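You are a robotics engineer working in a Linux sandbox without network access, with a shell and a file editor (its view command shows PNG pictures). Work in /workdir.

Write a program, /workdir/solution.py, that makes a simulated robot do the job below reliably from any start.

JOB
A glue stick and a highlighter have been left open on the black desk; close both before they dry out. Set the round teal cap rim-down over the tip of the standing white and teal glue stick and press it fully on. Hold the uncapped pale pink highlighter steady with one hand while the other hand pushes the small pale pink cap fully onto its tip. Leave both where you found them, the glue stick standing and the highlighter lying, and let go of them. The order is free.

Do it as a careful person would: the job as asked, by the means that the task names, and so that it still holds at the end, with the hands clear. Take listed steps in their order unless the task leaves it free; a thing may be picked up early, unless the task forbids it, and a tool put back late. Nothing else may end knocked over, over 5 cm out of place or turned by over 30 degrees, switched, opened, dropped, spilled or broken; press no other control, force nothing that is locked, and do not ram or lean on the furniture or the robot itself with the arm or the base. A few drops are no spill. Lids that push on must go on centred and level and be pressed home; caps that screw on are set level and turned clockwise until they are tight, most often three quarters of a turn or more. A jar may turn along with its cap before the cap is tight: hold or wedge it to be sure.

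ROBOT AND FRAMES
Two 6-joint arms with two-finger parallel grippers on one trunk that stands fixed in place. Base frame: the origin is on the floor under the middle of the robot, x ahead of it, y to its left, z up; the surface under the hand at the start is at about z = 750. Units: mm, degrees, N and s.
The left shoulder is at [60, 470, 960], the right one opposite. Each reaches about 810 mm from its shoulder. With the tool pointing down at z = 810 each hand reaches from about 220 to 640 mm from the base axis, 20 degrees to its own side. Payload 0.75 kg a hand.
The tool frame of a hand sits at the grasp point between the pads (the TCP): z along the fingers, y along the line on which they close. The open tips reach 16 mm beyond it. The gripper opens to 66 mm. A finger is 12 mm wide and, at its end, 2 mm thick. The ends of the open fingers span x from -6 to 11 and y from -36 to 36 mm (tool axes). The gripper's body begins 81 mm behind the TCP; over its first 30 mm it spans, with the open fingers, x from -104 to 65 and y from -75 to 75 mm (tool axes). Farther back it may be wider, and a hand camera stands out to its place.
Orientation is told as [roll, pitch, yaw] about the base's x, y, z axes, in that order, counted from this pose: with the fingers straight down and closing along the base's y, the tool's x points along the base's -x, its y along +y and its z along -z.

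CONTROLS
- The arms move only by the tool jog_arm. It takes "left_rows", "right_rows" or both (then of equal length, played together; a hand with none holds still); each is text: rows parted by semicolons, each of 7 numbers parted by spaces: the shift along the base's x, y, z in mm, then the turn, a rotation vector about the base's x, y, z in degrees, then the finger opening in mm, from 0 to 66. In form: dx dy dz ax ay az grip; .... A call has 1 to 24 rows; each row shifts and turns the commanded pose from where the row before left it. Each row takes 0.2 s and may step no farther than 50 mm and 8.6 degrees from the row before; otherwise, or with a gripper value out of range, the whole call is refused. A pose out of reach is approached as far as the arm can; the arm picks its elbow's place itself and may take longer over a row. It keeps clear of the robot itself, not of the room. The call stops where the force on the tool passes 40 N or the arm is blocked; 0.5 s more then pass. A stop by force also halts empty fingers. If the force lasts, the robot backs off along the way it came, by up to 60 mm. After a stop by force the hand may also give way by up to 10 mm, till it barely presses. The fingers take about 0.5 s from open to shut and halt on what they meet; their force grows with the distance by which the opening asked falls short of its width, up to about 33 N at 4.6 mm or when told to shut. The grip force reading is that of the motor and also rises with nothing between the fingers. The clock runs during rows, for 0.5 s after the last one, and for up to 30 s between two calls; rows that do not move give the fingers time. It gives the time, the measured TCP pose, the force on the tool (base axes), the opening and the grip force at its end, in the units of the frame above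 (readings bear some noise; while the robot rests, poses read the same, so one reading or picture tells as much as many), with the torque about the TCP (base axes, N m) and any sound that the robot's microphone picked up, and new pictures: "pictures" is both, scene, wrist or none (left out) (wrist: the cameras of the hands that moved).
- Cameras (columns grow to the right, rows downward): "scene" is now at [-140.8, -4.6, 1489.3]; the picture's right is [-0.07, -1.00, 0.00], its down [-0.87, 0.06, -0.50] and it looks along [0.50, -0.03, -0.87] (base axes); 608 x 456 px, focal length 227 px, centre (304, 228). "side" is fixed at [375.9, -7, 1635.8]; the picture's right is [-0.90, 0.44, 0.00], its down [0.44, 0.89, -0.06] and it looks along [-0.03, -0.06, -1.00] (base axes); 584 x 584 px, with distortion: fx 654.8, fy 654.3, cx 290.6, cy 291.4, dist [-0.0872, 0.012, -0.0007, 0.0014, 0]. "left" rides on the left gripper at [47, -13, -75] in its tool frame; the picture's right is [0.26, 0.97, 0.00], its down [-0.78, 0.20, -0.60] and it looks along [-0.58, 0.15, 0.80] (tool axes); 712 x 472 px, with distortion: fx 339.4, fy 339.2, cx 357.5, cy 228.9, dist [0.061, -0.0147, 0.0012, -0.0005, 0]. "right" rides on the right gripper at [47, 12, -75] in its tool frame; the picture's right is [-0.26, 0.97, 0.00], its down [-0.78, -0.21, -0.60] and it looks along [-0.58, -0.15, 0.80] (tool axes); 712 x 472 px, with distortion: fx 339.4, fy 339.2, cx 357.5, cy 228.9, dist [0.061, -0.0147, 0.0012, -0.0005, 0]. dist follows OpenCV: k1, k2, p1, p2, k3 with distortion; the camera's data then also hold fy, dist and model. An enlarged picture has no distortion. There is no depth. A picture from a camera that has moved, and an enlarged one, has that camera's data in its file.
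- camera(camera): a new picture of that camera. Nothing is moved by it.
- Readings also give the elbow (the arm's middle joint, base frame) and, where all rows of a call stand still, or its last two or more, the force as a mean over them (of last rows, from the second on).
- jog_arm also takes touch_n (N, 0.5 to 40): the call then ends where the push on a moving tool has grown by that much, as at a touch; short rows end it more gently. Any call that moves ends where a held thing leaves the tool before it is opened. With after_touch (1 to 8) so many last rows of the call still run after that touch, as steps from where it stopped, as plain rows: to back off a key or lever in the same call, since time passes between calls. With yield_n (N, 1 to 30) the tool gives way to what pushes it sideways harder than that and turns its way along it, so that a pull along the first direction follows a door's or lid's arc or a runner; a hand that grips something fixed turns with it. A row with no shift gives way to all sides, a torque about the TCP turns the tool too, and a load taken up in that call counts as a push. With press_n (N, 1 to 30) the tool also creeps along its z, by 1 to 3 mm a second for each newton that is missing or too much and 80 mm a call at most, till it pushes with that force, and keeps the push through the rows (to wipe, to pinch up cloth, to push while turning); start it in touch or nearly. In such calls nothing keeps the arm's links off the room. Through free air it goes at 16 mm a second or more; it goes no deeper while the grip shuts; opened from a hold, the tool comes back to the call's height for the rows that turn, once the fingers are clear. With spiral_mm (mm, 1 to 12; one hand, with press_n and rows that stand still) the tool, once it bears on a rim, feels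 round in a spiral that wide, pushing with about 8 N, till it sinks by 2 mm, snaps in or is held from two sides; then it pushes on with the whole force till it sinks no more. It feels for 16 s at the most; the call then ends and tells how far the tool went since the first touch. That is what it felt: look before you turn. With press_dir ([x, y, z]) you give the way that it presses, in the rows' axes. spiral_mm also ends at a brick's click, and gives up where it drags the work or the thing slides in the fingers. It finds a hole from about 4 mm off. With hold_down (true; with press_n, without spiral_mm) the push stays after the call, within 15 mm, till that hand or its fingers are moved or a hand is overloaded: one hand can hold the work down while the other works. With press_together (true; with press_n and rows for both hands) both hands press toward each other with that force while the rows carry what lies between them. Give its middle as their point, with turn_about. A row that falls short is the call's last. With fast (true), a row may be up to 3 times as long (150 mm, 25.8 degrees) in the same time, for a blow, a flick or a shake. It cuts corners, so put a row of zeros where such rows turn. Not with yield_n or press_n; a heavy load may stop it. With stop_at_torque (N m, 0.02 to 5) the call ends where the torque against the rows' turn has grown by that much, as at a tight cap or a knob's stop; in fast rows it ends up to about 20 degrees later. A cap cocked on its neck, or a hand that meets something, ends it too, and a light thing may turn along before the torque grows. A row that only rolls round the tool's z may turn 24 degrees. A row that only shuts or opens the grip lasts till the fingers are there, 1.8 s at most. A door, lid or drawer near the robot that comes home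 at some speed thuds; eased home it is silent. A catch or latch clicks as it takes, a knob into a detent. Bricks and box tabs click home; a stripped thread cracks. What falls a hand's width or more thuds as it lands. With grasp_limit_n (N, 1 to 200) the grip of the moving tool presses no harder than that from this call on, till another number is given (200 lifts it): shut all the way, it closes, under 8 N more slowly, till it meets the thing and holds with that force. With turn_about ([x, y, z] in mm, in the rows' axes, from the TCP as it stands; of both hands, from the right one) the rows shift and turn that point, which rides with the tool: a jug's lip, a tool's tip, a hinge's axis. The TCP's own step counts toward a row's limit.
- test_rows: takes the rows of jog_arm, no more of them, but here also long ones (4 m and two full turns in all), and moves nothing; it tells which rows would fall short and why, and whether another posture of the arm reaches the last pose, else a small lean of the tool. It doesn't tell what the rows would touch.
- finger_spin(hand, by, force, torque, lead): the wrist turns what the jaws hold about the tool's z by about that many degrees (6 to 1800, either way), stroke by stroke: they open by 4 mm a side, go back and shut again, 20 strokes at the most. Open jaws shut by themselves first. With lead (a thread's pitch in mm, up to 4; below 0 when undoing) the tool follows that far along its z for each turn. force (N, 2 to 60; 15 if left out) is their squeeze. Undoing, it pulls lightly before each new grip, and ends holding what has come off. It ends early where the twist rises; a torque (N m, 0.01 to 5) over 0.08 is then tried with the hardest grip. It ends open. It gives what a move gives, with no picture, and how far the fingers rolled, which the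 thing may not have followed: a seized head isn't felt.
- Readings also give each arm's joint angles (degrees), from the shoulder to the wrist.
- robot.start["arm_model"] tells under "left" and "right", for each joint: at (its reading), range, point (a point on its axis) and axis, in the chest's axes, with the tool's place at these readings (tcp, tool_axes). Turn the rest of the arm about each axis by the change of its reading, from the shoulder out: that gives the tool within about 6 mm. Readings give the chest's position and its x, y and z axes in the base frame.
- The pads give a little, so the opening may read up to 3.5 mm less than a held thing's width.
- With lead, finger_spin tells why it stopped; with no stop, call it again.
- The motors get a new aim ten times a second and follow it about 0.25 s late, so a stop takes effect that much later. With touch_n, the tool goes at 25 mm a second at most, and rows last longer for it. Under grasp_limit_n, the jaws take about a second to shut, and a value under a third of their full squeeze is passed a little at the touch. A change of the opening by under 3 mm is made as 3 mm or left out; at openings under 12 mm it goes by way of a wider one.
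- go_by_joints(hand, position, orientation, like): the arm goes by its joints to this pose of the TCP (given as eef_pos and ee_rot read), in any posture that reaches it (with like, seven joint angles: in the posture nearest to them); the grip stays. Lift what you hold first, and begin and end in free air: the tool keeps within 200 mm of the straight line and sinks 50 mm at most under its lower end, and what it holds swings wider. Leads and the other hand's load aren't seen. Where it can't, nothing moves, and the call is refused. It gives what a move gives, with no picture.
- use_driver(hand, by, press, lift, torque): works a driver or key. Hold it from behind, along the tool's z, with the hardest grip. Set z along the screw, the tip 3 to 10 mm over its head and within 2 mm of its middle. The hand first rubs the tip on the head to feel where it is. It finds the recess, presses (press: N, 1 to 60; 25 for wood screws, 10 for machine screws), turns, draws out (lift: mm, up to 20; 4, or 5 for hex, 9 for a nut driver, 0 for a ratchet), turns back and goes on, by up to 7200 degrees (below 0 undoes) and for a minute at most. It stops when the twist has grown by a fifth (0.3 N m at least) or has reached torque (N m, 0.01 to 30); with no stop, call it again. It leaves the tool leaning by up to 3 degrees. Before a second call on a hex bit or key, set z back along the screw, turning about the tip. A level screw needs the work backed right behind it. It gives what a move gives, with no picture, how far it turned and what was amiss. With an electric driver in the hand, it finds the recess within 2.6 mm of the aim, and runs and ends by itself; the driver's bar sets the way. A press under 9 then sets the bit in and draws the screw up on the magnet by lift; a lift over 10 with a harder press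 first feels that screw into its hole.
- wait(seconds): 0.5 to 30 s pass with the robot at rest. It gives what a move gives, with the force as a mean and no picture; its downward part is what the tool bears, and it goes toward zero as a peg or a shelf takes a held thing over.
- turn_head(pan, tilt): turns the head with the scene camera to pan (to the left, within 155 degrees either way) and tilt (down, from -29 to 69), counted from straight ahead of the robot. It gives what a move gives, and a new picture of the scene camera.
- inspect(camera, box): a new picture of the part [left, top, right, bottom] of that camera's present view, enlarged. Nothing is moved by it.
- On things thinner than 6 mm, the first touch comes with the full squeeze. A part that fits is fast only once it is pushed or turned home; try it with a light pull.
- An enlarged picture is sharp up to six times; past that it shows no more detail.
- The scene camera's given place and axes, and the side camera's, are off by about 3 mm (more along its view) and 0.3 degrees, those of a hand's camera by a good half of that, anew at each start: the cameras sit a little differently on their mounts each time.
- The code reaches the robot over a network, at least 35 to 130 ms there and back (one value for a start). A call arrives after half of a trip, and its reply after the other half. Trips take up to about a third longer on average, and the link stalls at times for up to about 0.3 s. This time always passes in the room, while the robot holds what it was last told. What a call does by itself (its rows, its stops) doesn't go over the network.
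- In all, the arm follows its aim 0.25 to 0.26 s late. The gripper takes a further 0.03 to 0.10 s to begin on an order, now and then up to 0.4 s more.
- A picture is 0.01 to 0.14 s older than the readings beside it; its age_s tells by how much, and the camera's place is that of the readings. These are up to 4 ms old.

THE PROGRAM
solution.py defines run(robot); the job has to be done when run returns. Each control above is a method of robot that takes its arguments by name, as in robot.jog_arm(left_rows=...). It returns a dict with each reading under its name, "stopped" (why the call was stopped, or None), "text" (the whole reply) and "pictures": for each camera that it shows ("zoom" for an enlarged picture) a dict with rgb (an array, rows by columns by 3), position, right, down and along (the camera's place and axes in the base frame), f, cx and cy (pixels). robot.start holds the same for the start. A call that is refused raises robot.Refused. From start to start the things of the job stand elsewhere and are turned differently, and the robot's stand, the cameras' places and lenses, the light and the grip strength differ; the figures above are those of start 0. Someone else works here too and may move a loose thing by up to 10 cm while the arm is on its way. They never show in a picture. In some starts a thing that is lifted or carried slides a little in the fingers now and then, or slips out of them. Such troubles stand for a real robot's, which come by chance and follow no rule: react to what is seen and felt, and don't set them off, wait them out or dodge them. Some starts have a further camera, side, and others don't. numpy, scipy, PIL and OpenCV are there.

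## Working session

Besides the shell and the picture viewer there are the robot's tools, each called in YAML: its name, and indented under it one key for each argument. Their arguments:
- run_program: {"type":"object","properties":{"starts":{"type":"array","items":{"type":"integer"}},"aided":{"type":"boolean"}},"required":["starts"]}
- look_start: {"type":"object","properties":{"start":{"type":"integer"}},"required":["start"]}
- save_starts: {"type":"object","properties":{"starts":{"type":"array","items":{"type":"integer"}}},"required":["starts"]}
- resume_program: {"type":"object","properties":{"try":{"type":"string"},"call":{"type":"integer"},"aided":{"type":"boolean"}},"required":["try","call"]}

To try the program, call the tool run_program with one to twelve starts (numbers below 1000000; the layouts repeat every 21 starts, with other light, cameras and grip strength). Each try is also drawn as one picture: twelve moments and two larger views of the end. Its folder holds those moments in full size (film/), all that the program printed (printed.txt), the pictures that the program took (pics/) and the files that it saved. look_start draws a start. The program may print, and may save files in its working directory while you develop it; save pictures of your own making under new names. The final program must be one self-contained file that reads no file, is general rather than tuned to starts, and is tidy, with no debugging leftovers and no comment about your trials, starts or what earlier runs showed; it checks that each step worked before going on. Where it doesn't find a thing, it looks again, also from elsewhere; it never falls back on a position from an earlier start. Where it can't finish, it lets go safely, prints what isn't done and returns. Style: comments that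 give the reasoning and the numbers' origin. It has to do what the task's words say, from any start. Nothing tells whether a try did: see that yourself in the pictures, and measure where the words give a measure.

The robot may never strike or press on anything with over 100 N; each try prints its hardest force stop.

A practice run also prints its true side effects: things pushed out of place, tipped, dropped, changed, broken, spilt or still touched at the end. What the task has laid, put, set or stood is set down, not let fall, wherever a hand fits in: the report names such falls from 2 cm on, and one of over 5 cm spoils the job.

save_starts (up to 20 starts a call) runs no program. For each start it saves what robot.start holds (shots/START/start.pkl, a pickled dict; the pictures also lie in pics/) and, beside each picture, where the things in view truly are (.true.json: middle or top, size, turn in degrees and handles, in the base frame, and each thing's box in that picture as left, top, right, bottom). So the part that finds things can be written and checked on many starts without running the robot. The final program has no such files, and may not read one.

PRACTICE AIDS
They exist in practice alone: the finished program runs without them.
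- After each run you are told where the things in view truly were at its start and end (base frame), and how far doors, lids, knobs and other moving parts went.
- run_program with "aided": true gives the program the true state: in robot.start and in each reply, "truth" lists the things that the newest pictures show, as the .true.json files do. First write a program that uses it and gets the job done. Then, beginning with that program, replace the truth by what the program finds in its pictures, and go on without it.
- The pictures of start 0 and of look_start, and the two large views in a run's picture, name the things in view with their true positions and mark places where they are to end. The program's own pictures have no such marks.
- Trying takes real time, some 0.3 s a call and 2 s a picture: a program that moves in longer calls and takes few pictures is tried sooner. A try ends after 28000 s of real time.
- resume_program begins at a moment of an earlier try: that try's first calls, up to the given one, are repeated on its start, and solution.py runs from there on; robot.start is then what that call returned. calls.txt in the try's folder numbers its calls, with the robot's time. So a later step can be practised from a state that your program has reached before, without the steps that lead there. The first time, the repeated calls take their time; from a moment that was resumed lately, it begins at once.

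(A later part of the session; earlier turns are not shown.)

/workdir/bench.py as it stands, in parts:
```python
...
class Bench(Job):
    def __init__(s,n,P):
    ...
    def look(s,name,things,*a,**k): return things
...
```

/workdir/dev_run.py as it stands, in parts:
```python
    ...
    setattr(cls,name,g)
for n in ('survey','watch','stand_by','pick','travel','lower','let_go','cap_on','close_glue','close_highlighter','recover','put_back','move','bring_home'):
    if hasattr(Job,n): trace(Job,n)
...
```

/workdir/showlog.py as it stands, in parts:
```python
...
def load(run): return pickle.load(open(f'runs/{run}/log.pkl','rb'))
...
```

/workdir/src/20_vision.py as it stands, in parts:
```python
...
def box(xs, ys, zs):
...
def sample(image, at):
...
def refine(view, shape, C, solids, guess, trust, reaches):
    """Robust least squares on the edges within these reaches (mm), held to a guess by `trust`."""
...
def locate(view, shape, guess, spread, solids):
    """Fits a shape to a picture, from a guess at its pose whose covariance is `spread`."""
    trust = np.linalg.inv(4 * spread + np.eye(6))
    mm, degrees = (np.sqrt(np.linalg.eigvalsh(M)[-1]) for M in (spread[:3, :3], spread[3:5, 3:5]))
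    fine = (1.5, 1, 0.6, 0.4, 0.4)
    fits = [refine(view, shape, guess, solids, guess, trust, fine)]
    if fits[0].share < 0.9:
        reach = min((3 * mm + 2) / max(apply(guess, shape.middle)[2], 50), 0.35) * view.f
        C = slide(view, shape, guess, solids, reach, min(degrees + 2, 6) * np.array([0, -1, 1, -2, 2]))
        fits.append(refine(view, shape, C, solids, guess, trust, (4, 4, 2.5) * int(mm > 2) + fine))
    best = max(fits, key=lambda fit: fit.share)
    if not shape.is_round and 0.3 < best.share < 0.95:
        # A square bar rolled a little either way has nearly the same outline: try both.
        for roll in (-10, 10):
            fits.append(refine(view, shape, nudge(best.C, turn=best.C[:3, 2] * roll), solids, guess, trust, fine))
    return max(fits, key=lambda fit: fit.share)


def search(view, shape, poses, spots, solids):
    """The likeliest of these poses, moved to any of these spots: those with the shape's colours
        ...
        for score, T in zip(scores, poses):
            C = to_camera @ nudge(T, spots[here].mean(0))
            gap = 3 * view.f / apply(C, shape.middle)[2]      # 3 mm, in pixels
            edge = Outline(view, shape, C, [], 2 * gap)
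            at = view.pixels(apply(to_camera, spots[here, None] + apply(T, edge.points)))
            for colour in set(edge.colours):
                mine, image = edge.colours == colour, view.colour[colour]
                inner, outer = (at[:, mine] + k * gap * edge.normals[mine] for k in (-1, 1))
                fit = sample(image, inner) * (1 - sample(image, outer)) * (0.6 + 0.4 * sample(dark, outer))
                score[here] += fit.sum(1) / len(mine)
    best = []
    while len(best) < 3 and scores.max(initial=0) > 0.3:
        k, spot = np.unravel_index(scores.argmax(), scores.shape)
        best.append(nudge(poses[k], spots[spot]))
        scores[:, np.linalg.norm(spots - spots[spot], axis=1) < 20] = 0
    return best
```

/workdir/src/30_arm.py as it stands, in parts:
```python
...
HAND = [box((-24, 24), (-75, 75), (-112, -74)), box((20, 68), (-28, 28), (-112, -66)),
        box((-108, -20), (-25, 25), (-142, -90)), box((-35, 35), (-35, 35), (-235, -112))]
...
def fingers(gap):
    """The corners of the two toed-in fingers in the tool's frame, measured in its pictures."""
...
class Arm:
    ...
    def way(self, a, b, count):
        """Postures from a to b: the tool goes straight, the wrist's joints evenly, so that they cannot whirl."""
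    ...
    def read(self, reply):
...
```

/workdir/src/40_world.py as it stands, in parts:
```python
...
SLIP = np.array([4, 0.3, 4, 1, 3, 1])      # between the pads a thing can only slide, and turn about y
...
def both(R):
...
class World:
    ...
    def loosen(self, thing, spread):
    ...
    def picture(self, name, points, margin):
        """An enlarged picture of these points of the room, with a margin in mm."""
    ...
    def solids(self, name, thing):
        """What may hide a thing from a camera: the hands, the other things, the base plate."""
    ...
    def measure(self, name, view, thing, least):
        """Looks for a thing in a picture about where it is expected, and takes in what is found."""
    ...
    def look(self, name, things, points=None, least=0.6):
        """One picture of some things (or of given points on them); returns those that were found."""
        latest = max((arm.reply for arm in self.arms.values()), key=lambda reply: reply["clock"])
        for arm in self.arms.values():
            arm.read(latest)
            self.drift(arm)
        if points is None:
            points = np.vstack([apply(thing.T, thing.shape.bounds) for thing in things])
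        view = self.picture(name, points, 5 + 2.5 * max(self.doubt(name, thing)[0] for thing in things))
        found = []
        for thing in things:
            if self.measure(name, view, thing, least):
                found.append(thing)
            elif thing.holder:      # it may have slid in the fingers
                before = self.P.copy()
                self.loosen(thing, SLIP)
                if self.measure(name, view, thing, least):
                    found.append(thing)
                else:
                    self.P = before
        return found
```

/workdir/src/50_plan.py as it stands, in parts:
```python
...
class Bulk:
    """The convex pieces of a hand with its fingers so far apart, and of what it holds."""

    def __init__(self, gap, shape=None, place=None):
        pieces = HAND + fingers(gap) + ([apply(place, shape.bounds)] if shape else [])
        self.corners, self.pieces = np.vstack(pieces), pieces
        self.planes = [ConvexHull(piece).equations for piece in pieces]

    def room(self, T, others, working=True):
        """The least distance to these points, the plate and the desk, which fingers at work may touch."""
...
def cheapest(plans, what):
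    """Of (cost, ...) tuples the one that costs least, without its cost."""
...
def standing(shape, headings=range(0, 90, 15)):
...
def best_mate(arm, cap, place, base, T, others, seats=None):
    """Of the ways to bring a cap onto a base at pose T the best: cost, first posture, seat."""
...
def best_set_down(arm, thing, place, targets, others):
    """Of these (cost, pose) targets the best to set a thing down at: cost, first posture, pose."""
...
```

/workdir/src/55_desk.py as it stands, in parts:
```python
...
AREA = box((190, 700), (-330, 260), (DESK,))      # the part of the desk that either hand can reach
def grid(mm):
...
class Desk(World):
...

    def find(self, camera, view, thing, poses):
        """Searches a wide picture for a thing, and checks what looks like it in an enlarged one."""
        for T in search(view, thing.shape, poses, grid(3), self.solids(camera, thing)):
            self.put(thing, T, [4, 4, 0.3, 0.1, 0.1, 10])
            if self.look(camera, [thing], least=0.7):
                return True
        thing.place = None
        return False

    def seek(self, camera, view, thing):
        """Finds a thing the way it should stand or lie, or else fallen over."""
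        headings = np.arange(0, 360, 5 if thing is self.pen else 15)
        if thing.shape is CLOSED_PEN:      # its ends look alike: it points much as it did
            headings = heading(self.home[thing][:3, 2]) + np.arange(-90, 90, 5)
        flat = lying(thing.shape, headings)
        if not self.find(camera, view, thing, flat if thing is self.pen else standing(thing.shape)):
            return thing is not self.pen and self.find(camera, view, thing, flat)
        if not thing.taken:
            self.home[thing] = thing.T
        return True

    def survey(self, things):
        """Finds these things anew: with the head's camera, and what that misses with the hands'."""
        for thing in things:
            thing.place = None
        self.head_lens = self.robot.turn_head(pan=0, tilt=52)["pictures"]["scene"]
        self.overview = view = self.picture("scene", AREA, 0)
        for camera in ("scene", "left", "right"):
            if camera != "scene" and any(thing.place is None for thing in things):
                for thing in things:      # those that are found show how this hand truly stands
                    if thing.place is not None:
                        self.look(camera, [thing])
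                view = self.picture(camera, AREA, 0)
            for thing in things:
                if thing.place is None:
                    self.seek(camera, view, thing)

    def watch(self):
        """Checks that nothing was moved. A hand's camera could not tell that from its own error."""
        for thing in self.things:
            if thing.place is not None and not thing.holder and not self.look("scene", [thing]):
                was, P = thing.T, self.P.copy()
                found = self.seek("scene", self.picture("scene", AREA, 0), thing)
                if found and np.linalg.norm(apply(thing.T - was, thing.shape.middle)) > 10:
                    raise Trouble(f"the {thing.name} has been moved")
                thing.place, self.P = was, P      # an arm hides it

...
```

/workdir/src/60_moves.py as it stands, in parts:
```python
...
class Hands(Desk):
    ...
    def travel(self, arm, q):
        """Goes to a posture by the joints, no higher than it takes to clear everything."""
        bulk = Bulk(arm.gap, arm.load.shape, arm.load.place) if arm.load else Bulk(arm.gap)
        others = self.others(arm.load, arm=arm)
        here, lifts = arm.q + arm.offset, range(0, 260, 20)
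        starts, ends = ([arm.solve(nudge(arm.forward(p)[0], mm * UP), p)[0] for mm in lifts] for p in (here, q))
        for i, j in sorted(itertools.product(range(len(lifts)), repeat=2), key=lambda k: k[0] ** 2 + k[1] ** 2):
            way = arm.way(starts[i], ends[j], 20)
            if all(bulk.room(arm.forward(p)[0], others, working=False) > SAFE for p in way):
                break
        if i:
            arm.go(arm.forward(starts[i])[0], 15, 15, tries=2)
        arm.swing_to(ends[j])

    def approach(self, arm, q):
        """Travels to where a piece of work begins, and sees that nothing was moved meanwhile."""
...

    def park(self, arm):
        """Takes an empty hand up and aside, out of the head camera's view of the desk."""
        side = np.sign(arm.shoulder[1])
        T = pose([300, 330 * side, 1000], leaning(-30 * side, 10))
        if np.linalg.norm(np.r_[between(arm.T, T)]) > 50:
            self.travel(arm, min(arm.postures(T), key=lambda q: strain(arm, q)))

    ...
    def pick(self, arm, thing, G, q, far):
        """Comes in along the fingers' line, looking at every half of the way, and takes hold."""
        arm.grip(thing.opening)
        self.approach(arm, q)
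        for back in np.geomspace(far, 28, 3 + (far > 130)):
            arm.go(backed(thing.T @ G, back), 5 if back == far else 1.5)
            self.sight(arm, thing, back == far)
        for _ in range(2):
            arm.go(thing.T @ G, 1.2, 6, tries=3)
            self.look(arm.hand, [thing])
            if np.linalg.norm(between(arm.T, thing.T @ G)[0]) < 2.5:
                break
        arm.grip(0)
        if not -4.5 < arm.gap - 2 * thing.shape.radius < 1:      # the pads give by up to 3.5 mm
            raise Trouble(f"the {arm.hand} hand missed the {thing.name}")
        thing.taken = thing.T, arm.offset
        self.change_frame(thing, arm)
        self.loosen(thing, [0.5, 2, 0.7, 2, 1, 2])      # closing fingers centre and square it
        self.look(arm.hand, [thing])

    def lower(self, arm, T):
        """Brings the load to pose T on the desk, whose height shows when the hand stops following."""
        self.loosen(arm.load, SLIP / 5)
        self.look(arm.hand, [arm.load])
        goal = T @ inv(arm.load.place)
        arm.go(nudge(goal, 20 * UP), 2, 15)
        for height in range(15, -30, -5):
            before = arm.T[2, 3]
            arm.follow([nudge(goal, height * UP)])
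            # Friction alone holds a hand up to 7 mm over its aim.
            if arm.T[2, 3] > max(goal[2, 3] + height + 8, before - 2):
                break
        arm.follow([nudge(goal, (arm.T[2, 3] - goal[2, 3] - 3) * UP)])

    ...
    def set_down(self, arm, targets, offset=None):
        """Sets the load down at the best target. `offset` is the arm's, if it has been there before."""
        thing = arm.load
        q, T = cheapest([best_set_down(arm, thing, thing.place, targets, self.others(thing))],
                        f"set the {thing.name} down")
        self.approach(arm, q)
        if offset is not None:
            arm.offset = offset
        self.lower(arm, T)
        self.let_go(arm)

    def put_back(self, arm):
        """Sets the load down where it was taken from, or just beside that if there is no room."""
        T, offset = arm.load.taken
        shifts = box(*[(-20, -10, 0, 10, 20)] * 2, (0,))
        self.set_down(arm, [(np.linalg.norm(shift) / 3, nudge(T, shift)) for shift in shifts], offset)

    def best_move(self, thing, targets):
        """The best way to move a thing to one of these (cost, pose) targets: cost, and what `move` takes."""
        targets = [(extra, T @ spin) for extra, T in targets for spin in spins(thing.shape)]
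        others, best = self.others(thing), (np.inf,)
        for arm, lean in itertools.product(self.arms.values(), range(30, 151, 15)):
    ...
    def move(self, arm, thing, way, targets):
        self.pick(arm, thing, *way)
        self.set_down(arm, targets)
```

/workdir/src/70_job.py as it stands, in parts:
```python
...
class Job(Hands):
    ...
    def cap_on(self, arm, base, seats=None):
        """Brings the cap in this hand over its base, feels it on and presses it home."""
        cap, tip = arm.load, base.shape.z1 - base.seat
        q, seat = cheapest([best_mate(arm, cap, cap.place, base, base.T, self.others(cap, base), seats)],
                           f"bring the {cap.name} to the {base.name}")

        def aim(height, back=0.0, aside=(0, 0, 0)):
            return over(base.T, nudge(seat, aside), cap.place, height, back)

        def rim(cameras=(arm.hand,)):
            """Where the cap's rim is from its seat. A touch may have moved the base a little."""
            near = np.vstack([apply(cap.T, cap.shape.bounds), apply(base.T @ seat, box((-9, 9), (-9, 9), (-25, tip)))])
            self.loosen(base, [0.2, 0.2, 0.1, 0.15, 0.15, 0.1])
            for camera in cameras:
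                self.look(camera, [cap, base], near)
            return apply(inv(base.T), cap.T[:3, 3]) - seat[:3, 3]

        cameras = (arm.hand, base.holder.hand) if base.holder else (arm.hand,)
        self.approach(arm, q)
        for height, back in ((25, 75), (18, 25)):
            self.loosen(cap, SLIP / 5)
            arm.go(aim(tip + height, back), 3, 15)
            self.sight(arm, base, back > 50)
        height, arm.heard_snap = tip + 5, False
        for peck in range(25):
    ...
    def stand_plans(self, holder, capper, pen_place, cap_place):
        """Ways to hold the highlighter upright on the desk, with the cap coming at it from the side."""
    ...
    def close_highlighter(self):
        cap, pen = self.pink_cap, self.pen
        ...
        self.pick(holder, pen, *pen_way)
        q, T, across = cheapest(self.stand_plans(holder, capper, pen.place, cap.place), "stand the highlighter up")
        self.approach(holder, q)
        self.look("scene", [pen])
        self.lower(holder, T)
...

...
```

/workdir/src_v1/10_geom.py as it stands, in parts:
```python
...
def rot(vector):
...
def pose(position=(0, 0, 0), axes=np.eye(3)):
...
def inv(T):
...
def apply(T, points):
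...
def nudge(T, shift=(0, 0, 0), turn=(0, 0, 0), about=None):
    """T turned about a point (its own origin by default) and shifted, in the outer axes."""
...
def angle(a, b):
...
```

```bash
cd /workdir; python3 - <<'E'
import re
def sub(f,a,b):
    s=open(f).read(); assert s.count(a)==1,(f,a,s.count(a)); open(f,'w').write(s.replace(a,b))
sub('src/20_vision.py','''        # A square bar rolled a little either way has nearly the same outline: try both.
        for roll in (-10, 10):
            fits.append(refine(view, shape, nudge(best.C, turn=best.C[:3, 2] * roll), solids, guess, trust, fine))
''','''        # A square bar has nearly the same outline when rolled a little, or when shifted till the
        # near edge of its end face passes for the far one: try both, either way.
        for change in (-10 * best.C[:3, 2], 10 * best.C[:3, 2]):
            fits.append(refine(view, shape, nudge(best.C, turn=change), solids, guess, trust, fine))
            if mm > 5:
                fits.append(refine(view, shape, nudge(best.C, change), solids, guess, trust, (4, 4, 2.5) + fine))
''')
sub('src/20_vision.py','(0.6 + 0.4 * sample(dark, outer))','(0.25 + 0.75 * sample(dark, outer))')
sub('src/40_world.py','''            elif thing.holder:      # it may have slid in the fingers
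                before = self.P.copy()
                self.loosen(thing, SLIP)
                if self.measure(name, view, thing, least):
                    found.append(thing)
                else:
                    self.P = before
''','''            elif thing.holder:      # it may have slid in the fingers, a little or a lot
                before = self.P.copy()
                for spread in (SLIP, SLIP * [1, 1, 1, 1, 5, 1]):
                    self.loosen(thing, spread)
                    if self.measure(name, view, thing, least):
                        found.append(thing)
                        break
                else:
                    self.P = before
''')
sub('src/50_plan.py','''    def __init__(self, gap, shape=None, place=None):
        pieces = HAND + fingers(gap) + ([apply(place, shape.bounds)] if shape else [])
''','''    def __init__(self, gap, shape=None, *places):
        pieces = HAND + fingers(gap) + [apply(place, shape.bounds) for place in places]
''')
sub('src/55_desk.py','''    def find(self, camera, view, thing, poses):
        """Searches a wide picture for a thing, and checks what looks like it in an enlarged one."""
        for T in search(view, thing.shape, poses, grid(3), self.solids(camera, thing)):''','''    def find(self, camera, view, thing, poses, spots):
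        """Searches a wide picture for a thing, and checks what looks like it in an enlarged one."""
        for T in search(view, thing.shape, poses, spots, self.solids(camera, thing)):''')
sub('src/55_desk.py','def seek(self, camera, view, thing):','def seek(self, camera, view, thing, spots):')
sub('src/55_desk.py','''flat if thing is self.pen else standing(thing.shape)):
            return thing is not self.pen and self.find(camera, view, thing, flat)''','''flat if thing is self.pen else standing(thing.shape), spots):
            return thing is not self.pen and self.find(camera, view, thing, flat, spots)''')
sub('src/55_desk.py','self.seek(camera, view, thing)\n','self.seek(camera, view, thing, grid(3))\n')
sub('src/55_desk.py','''                was, P = thing.T, self.P.copy()
                found = self.seek("scene", self.picture("scene", AREA, 0), thing)
''','''                was, P, spots = thing.T, self.P.copy(), grid(3)
                near = np.linalg.norm((spots - apply(was, thing.shape.middle))[:, :2], axis=1) < 120
                found = self.seek("scene", self.picture("scene", AREA, 0), thing, spots[near])
''')
sub('src/60_moves.py','''        bulk = Bulk(arm.gap, arm.load.shape, arm.load.place) if arm.load else Bulk(arm.gap)
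        others = self.others(arm.load, arm=arm)
''','''        bulk, others = Bulk(arm.gap), self.others(arm.load, arm=arm)
        if arm.load:      # should it slide, it swings between the pads
            bulk = Bulk(arm.gap, arm.load.shape, *(pose(axes=rot([0, k, 0])) @ arm.load.place for k in (-20, 0, 20)))
''')
sub('src/60_moves.py','''    def park(self, arm):''','''    def bring(self, arm, plan, what):
        """Carries the load to the posture that `plan` gives, and returns the rest of that plan.

        If the load has turned in the fingers on the way, it plans again.
        """
        for _ in range(4):
            q, *rest = cheapest(plan(), what)
            axis = arm.load.place[:3, 2]
            self.approach(arm, q)
            self.loosen(arm.load, SLIP / 5)
            self.look(arm.hand, [arm.load])
            if angle(axis, arm.load.place[:3, 2]) < 6:
                break
        return rest

    def park(self, arm):''')
sub('src/60_moves.py','''        self.loosen(arm.load, SLIP / 5)
        self.look(arm.hand, [arm.load])
        goal = T @ inv(arm.load.place)
''','''        goal = T @ inv(arm.load.place)
''')
sub('src/60_moves.py','''        thing.taken = thing.T, arm.offset
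''','''        thing.taken = thing.T, arm.T, arm.offset
''')
sub('src/60_moves.py','''        """Sets the load down at the best target. `offset` is the arm's, if it has been there before."""
        thing = arm.load
        q, T = cheapest([best_set_down(arm, thing, thing.place, targets, self.others(thing))],
                        f"set the {thing.name} down")
        self.approach(arm, q)
''','''        """Sets the load down at the best of `targets()`. `offset` is the arm's, if it was there before."""
        thing = arm.load
        T, = self.bring(arm, lambda: [best_set_down(arm, thing, thing.place, targets(), self.others(thing))],
                        f"set the {thing.name} down")
''')
sub('src/60_moves.py','''        """Sets the load down where it was taken from, or just beside that if there is no room."""
        T, offset = arm.load.taken
        shifts = box(*[(-20, -10, 0, 10, 20)] * 2, (0,))
        self.set_down(arm, [(np.linalg.norm(shift) / 3, nudge(T, shift)) for shift in shifts], offset)
''','''        """Sets the load down where it was taken from, or just beside that if there is no room.

        If it has swung too far for that, the hand goes back to its own old pose: the desk then rights it.
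        """
        thing, shifts = arm.load, box(*[(-20, -10, 0, 10, 20)] * 2, (0,))
        T, hand, offset = thing.taken
        self.set_down(arm, lambda: [(np.linalg.norm(shift) / 3 + extra, nudge(goal, shift)) for shift in shifts
                                    for extra, goal in ((0, T), (15, hand @ thing.place))], offset)
''')
sub('src/60_moves.py','''        self.pick(arm, thing, *way)
        self.set_down(arm, targets)''','''        self.pick(arm, thing, *way)
        self.set_down(arm, lambda: targets)''')
sub('src/70_job.py','''        q, seat = cheapest([best_mate(arm, cap, cap.place, base, base.T, self.others(cap, base), seats)],
                           f"bring the {cap.name} to the {base.name}")
''','''        seat, = self.bring(arm, lambda: [best_mate(arm, cap, cap.place, base, base.T, self.others(cap, base), seats)],
                           f"bring the {cap.name} to the {base.name}")
''')
sub('src/70_job.py','''        self.approach(arm, q)
        for height, back in''','''        for height, back in''')
sub('src/70_job.py','''        q, T, across = cheapest(self.stand_plans(holder, capper, pen.place, cap.place), "stand the highlighter up")
        self.approach(holder, q)
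''','''        T, across = self.bring(holder, lambda: self.stand_plans(holder, capper, pen.place, cap.place),
                               "stand the highlighter up")
''')
E
sed -i "s/'put_back','move','bring_home')/'put_back','move','bring_home','bring')/" dev_run.py
./build.sh dev_run.py; cat bench.py; cut -c1-170 runs/022_start9/dev.txt | sed 's/  */ /g' | awk -F'[# ]' '$2>=163 && $2<=200' | grep -v RIM | head -70
```

```text
1401 solution.py
# kinematic bench for the planner: perfect sight, perfect arms; reports clearances
from devlib import *
import json,os
TN={'glue stick':'glue stick','teal cap':'glue stick cap','highlighter':'highlighter','pink cap':'highlighter cap'}
def layout(n):
    tr={}
    for m in (n,n+21):
        for f in glob.glob('shots/%d/pics/*.true.json'%m):
            j=json.load(open(f))
            for t in (j if isinstance(j,list) else j['things']): tr.setdefault(t['name'],t)
    P={k:true_pose(tr[v]) for k,v in TN.items() if v in tr}
    c=apply(P['highlighter'],PEN.middle)*[1,1,0]+[0,0,750]
    P.setdefault('teal cap',pose(c+[159,158,0])); P.setdefault('pink cap',pose(c+[53,10,0],rot([0,0,45])))
    return P
_,_l=load('021_start5'); OV=[r for _,r in _l if r['call'][0]=='inspect'][0]['pictures']['zoom']; OV=dict(OV,rgb=OV['rgb']*0+30); del _l
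class Bench(Job):
    def __init__(s,n,P):
        class Fake: start=pickle.load(open('shots/%d/start.pkl'%n,'rb'))
        Job.__init__(s,Fake); s.P0=P; s.steps=[]; s.near={}; s.overview=View(OV); s.phase=''; s.top=0; s.keep={}
        for t in s.things: s.keep[t]=P[t.name]
        for a in s.arms.values(): s.patch(a)
    def note(s,a):
        b=Bulk(a.gap,a.load.shape,a.load.place) if a.load else Bulk(a.gap)
        for t in s.things:
            if t.place is None or t is a.load or t.holder or t is s.target: continue
            pts=apply(inv(a.T),skin(t.shape,t.T)); d=min((pts@e[:,:3].T+e[:,3]).max(1).min() for e in b.planes)
            if d<s.near.get(t.name,(99,))[0]: s.near[t.name]=(round(d),s.phase)
        o,=[x for x in s.arms.values() if x is not a]
        if s.phase not in('cap_on','let_go'):
            pts=apply(inv(a.T),Bulk(o.gap).skin(o.T)); d=min((pts@e[:,:3].T+e[:,3]).max(1).min() for e in b.planes)
            if d<s.near.get('hand',(99,))[0]: s.near['hand']=(round(d),s.phase)
        if a.load: s.top=max(s.top,apply(a.load.T,a.load.shape.bounds)[:,2].min()-DESK)
    target=None
    def patch(s,a):
        def follow(path,push=(0,0,0)):
            for T in path:
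                if a.load: T=nudge(T,UP*max(0,DESK-apply(T@a.load.place,skin(a.load.shape,np.eye(4)))[:,2].min()))
                a.q,miss=a.solve(T,a.q); s.note(a)
                if miss>3: s.steps.append('MISS%d'%miss)
            if np.any(push): a.heard_snap=True
        def swing_to(q):
            w=list(a.way(a.q,q,2+int(abs(q-a.q).max()/35)))
            for u,v in zip(w,w[1:]):
                if (v<a.range[:,0]).any() or (v>a.range[:,1]).any(): s.steps.append('RANGE')
                for p in np.linspace(u,v,8): a.q=p; s.note(a)
        def grip(o): a.opening=o; a.gap=o if o else 2*s.target.shape.radius-1.3
        a.follow,a.swing_to,a.grip=follow,swing_to,grip
    def look(s,name,things,*a,**k): return things
    def watch(s): pass
    def survey(s,things):
        for t in things:
            if t.place is None: s.put(t,s.keep[t],np.ones(6))
            if not t.taken: s.home[t]=s.P0.get(t.name+' home',t.T)
    def pick(s,arm,thing,G,q,far):
        s.steps.append('%s:%s@%d'%(arm.hand[0],thing.name[:4],round(angle(G[:3,2],-UP)))); s.phase='pick'; s.target=thing; Job.pick(s,arm,thing,G,q,far); s.phase=''
    def travel(s,arm,q):
        p,t=s.phase,s.target; s.phase='travel'; s.target=None; Job.travel(s,arm,q); s.phase,s.target=p,t
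    def cap_on(s,arm,base,*a):
        s.phase='cap_on'; s.target=base; Job.cap_on(s,arm,base,*a); s.steps.append('on%s e%d'%(np.round(base.T[:2,3]).astype(int),arm.q[2])); s.phase=''
    def let_go(s,arm):
        if s.phase!='cap_on': s.target=arm.load
        else: s.keep['c']=arm.load; arm.load.shape=Shape([('teal',rod(1,0,12))],True)
        s.phase='let_go'; Job.let_go(s,arm); s.phase=''
    def lower(s,arm,T): s.phase='lower'; s.target=None; Job.lower(s,arm,T); s.phase=''
    def stand_by(s,arm): Job.stand_by(s,arm); s.steps.append('wait%s'%np.round(arm.T[:3,3]).astype(int))
def go(n,P,tag=''):
    import devlib
    W=Bench(n,P); t0=time.time(); out=[]; devlib.print=lambda *a: out.append(a[0][:70])
    W.work()
    print(n,tag,'|',' '.join(W.steps).replace('  ',' ').replace('[ ','['),'|',' '.join('%s %d %s'%(k[:4],*v) for k,v in W.near.items() if v[0]<25),'| top %d %.0fs'%(W.top,time.time()-t0),sorted(set(out)) or '',flush=True)
if __name__=='__main__':
    rng=np.random.default_rng(int(os.environ.get('SEED',0)))
    for n in [int(v) for v in sys.argv[2:]]:
        P={k:nudge(T,rng.normal(0,1,3)*[1,1,0]) for k,T in layout(n).items()}; tag=''
        if sys.argv[1]!='-':
            name={'t':'teal cap','p':'pink cap'}[sys.argv[1][0]]; sh=TEAL_CAP if name=='teal cap' else PINK_CAP; P[name+' home']=P[name]
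            others=np.vstack([skin(SH[TN[k]],P[k]) for k in TN if k!=name])
            while 1:
                h=rng.uniform(0,360); T=lying(sh,[h])[0] if sys.argv[1][1]=='l' else standing(sh,[h])[0]@pose(UP*sh.z1,rot([180,0,0]))
                T=nudge(T,P[name][:3,3]*[1,1,0]+rng.normal(0,45,3)*[1,1,0])
                if np.linalg.norm(skin(sh,T)[::7,None]-others,axis=2).min()>5: break
            P[name]=T; tag='%s h%d'%(np.round(T[:2,3]).astype(int),h)
        go(n,P,tag)
#163 r grip 0 gap 10.8 32.8
#164 r highlighter ok 0.94 n176 [0.6 0.9 0.1] [ 0. 0.1 -0.1] doubt [2.9 2.1] err [-0.4 -1.3 0. ] tilt 90
#164 > travel right
#165 r go [354.5 -53.2 801.9] err [ 1.1 3.3 -5.5 -0.1 -0. -0.1] F [-0.2 -0.8 -8.9] gap 10.8 
#169 r swung [463.2 19.2 971.4] q [ 49.9 37.9 99.4 2.1 -56.3 -1.7] off [ 0.7 0.2 -0.5 -1.8 0.3 2.2] t 175.8
#169 > watch
#170 s glue stick NO 0.00 n0 [0. 0. 0.] [0. 0. 0.] doubt [1.6 0.2] err [-0.3 -2.3 7.4] tilt 0
#172 s highlighter NO 0.33 n214 [-18.8 -27.6 -45.1] [ 5.6 -0.7 -1.8] doubt [22.1 4.3] err [ -8.7 -15.9 -1.2] tilt 18
#172 s highlighter NO 0.32 n214 [-18.2 -26.4 -54.6] [ 6.4 -1.1 -2.8] doubt [22.2 4.4] err [ -8.7 -15.9 -1.2] tilt 18
#172 > lower right
#173 r highlighter NO 0.43 n182 [-0.3 0.2 -0.4] [-0.4 -1.6 0.8] doubt [1.5 1.2] err [ -7.7 -16.2 -0.8] tilt 18
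#173 r highlighter ok 0.92 n206 [-0.7 -1.9 0.3] [-15.6 2.4 2.4] doubt [5.1 3.1] err [ 1.8 -5.1 -0.5] tilt 18
#174 r go [458.9 5.5 889.5] err [-0.1 -2.3 3.2 0.5 -0.5 -0.1] F [1. 2.5 4.2] gap 10.8 
#175 r go [458.3 4.8 881.1] err [-0.7 -3.1 -5.2 -0.4 0.3 -0.3] F [-4.9 -6.5 5.3] gap 10.8 
#176 r go [459.7 8.8 884.5] err [ 0.6 0.9 -1.8 -0.4 0.3 0.1] F [-4.1 -5.3 -2.7] gap 10.8 
#177 r go [459.6 8.8 884.3] err [ 0.6 0.9 3. 0.1 -0. 0.1] F [0.8 2.3 6.4] gap 10.8 
#178 r go [459.2 8.2 878.5] err [0.2 0.3 2.2 0.1 0. 0.1] F [2.2 0.8 6.4] gap 10.8 
#179 r go [458.2 7.7 871.6] err [-0.9 -0.1 0.4 -0.1 0.1 0. ] F [-5.3 -7.6 7.4] gap 10.8 
#180 r go [458.3 7.1 866.9] err [-0.7 -0.8 0.6 -0. -0.1 0.2] F [-9.4 -8.5 8.3] gap 10.8 
#181 r go [459.1 7.1 866.3] err [ 0.1 -0.8 5. 0.5 -0.4 -0.1] F [ -7.9 -10.6 11.3] gap 10.8 
#182 r go [459.7 8.4 866.4] err [ 0.7 0.5 10.1 1.2 -1. -0.1] F [-6.9 -9.9 12.9] gap 10.8 
#183 r go [459.3 8.2 866.8] err [ 0.3 0.3 3.4 0.1 -0.3 0. ] F [ 6.6 8.1 -7.7] gap 10.8 
#183 > cap_on left highlighter
#183 > travel left
#184 l go [606. 127.8 825.2] err [-1.1 2.4 -9.5 0.3 0.7 0.1] F [ 0.9 -0.7 -8.2] gap 10.8 
#185 l swung [ 421.3 59.6 1021.1] q [51.5 19.9 74.4 -8.8 58.1 13.4] off [-0.9 0.9 -1.8 2.5 3.4 -0.9] t 194.1
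#185 > watch
#186 s glue stick ok 0.90 n59 [0.1 0.1 0.1] [ 0.1 -1.8 -2.5] doubt [1.6 0.2] err [-0.3 -2.4 7.4] tilt 0
#187 l go [409.1 67.2 958.1] err [-2.5 1.4 1.2 0.2 0.2 -0.4] F [ 1.4 -1.4 6.9] gap 10.8 
#188 l pink cap ok 0.81 n120 [ 0. -0.1 0.2] [ 0.3 -0.1 -0.1] doubt [1. 1.1] err [-1.4 -1.8 1.4] tilt 0
#188 l highlighter ok 0.85 n119 [-2.2 2.4 -9.9] [0.9 0.4 1. ] doubt [25. 5.1] err [-1.1 1.4 5.7] tilt 1
#189 l go [445.4 41.8 947.4] err [ 0.2 6.1 -8.1 0.5 0.3 0.1] F [-11.5 14.3 -3. ] gap 10.8 rim [ 4. 28.9 31.7] 
#190 l go [447.4 36.2 955.8] err [2.2 0.4 0.3 0.3 0.1 0.6] F [-11.4 16.3 -3.6] gap 10.8 
#191 l pink cap ok 0.77 n121 [ 0.1 -1.2 1.1] [-0.1 -0.4 -0.1] doubt [1.1 1.2] err [0.4 0.4 0.4] tilt 1
#191 l highlighter ok 0.96 n123 [ 0.6 -3.9 2.3] [-0.4 0.7 -0.4] doubt [11.5 4. ] err [-1.2 0.1 2.9] tilt 1
#192 l go [464. 19.7 941.4] err [-0.4 -0.7 -3.7 0.4 0.3 0.2] F [-14.5 16.7 -2.9] gap 10.8 rim [-0.8 0.2 27.4] 
#193 l go [465.2 19.4 941.8] err [ 0.8 -1. -3.2 0. 0.3 0.1] F [ 8. -11.5 -2.3] gap 10.8 rim [-0.4 -1.1 27.8] 
#194 l pink cap ok 0.73 n120 [-0. -0.2 0.4] [-0.1 -0. 0. ] doubt [0.8 1.1] err [0.4 0.2 2. ] tilt 1
#194 l highlighter ok 0.94 n134 [ 0.3 -0.6 0.4] [-0.3 0.6 -0.4] doubt [3.8 1.9] err [-0.8 0.3 3.1] tilt 1
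#195 r pink cap ok 0.88 n94 [ 0.4 -0.8 0.6] [ 0.1 0.6 -0.2] doubt [1.9 1.7] err [ 0.2 -1.1 4.6] tilt 1
#195 r highlighter ok 0.93 n122 [-0.1 -0.1 0.6] [-1.3 0.4 0.7] doubt [1.6 1.1] err [-0.8 0.7 3.3] tilt 1
#196 l go [464.2 18.9 939.9] err [-0. -0.9 1.5 -0.2 -0.2 -0.2] F [ 8.9 -10.5 3. ] gap 10.8 rim [-0.7 -0.8 25.3] 
#197 l pink cap ok 0.72 n120 [-0.1 -0.1 0.3] [-0. -0.2 0. ] doubt [0.5 0.7] err [-0.7 1. 2.9] tilt 2
#197 l highlighter ok 0.94 n132 [ 0.2 -0.6 -0. ] [-0.7 0.2 -0.3] doubt [1.4 0.8] err [-0.7 1. 3.8] tilt 1
#198 l go [464.1 20.1 935.7] err [-0.1 -0.5 0.1 -0.2 -0.2 -0. ] F [ 0.5 -2.4 5.1] gap 10.8 rim [-0.4 -0.3 20.5] 
#199 l pink cap ok 0.70 n120 [-0. 0. 0.1] [-0.3 -0.1 0.2] doubt [0.5 0.7] err [-0.9 0.8 3. ] tilt 1
#199 l highlighter ok 0.93 n120 [-0.1 0.1 0. ] [-0.1 0.3 -0.3] doubt [1.3 0.7] err [-0.7 1. 2.9] tilt 1
#200 l go [465.3 20.5 933.4] err [ 1. -0.1 2.5 -0.4 -0.4 0.2] F [ 1. -3.5 5.5] gap 10.8 rim [ 0.5 -1.2 18.2] 
```

```bash
cd /workdir; (python3 bench.py - 0 2 4 6 8 10 12 14 16 18 20 > b1.txt 2>&1 &  python3 bench.py - 1 3 5 7 9 11 13 15 17 19 > b2.txt 2>&1; wait); cat b1.txt b2.txt | sort -n | cut -c1-220
```

```text
0  | l:teal@41 on[494 -74] e66 l:pink@41 wait[644 91 820] r:high@98 on[435 -50] e79 | teal 21 let_go high 16 pick pink 15 let_go | top 195 8s 
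1  | l:teal@25 on[454 -28] e64 l:pink@33 wait[610 125 820] r:high@98 on[400 -50] e73 | glue 23 pick teal 21 let_go high 17 pick pink 15 let_go | top 195 8s 
2  | r:teal@41 on[568 -66] e82 l:pink@41 wait[644 91 820] r:high@98 on[470 -50] e73 | pink 15 let_go high 17 pick teal 21 let_go | top 195 8s 
3  | r:teal@25 on[463 -106] e94 l:pink@41 wait[609 56 820] r:high@98 on[400 -85] e74 | glue 19 pick teal 21 let_go pink 15 let_go high 17 pick | top 195 8s 
4  | l:teal@33 on[419 16] e94 r:pink@30 l:pink@25 wait[576 160 820] r:high@98 on[400 -50] e60 | glue 23 pick teal 22 let_go high 15 pick pink 15 let_go | top 215 12s 
5  | l:teal@25 on[470  9] e71 l:pink@25 wait[576 160 820] r:high@98 on[400 -15] e71 | teal 21 let_go pink 15 let_go high 19 travel | top 195 8s 
6  | l:teal@25 on[323 -20] e91 r:pink@30 l:pink@25 wait[505 160 820] r:high@98 on[470 55] e71 | teal 21 let_go glue 19 lower pink 15 let_go high 12 pick | top 259 12s 
7  | l:teal@25 on[395 -3] e84 l:pink@25 wait[540 125 820] r:high@98 on[330 -15] e71 | glue 19 pick teal 21 let_go pink 15 let_go high 17 travel | top 235 6s 
8  | l:teal@33 on[438 -17] e83 r:pink@30 l:pink@25 wait[576 160 820] r:high@98 on[400 -50] e60 | glue 21 lower teal 21 let_go pink 15 let_go high 16 pick | top 195 11s 
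9  | l:teal@41 on[533 -22] e71 l:pink@25 wait[611 125 820] r:high@98 on[470 20] e67 | teal 21 let_go high 21 travel pink 15 let_go | top 235 8s 
10  | l:teal@25 on[393 36] e93 l:pink@33 wait[575 160 820] r:high@98 on[470 20] e79 | glue 22 pick teal 21 let_go high 17 travel pink 15 let_go | top 215 7s 
11  | l:teal@33 on[462 -44] e71 l:pink@25 wait[576 160 820] r:high@98 on[400 -15] e71 | teal 21 let_go high 17 travel pink 15 let_go | top 195 8s 
12  | l:teal@25 on[393 68] e100 l:pink@25 wait[541 195 820] r:high@98 on[400 -15] e71 | glue 24 pick teal 21 let_go high 20 travel pink 15 let_go | top 215 7s 
13  | l:teal@41 on[543 -10] e72 l:pink@41 wait[644 91 820] r:high@98 on[470 -50] e73 | teal 22 let_go high 17 pick pink 15 let_go | top 215 8s 
14  | l:teal@33 on[387 -27] e90 r:pink@45 l:pink@33 wait[575 90 820] r:high@98 on[400 -85] e62 | glue 21 let_go teal 21 let_go high 15 pick pink 15 let_go | top 195 11s 
15  | r:teal@50 on[448 108] e75 l:pink@25 wait[541 195 820] r:high@98 on[435 55] e83 | pink 15 let_go high 19 pick glue 9 pick teal 21 let_go | top 235 29s 
16  | l:teal@25 on[380 43] e97 l:pink@25 wait[541 195 820] r:high@98 on[400 -15] e71 | glue 11 pick teal 21 let_go high 17 travel pink 15 let_go | top 195 7s 
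17  | l:teal@25 on[358 12] e94 r:pink@30 l:pink@25 wait[541 195 820] r:high@98 on[365 -50] e66 | teal 21 let_go glue 18 pick high 13 pick pink 15 let_go | top 195 12s 
18  | l:teal@25 on[373 18] e93 l:pink@33 wait[575 160 820] r:high@98 on[435 -15] e77 | glue 15 pick teal 21 let_go pink 15 let_go high 17 pick | top 195 7s 
19  | l:teal@50 on[443 59] e68 l:pink@41 wait[609 126 820] r:high@98 on[435 -15] e88 | glue 18 pick teal 21 let_go high 15 pick pink 15 let_go | top 216 9s 
20  | r:teal@41 on[440 68] e78 l:pink@41 wait[609 126 820] r:high@98 on[470 20] e90 | pink 15 let_go high 17 pick teal 22 let_go | top 235 8s 
```

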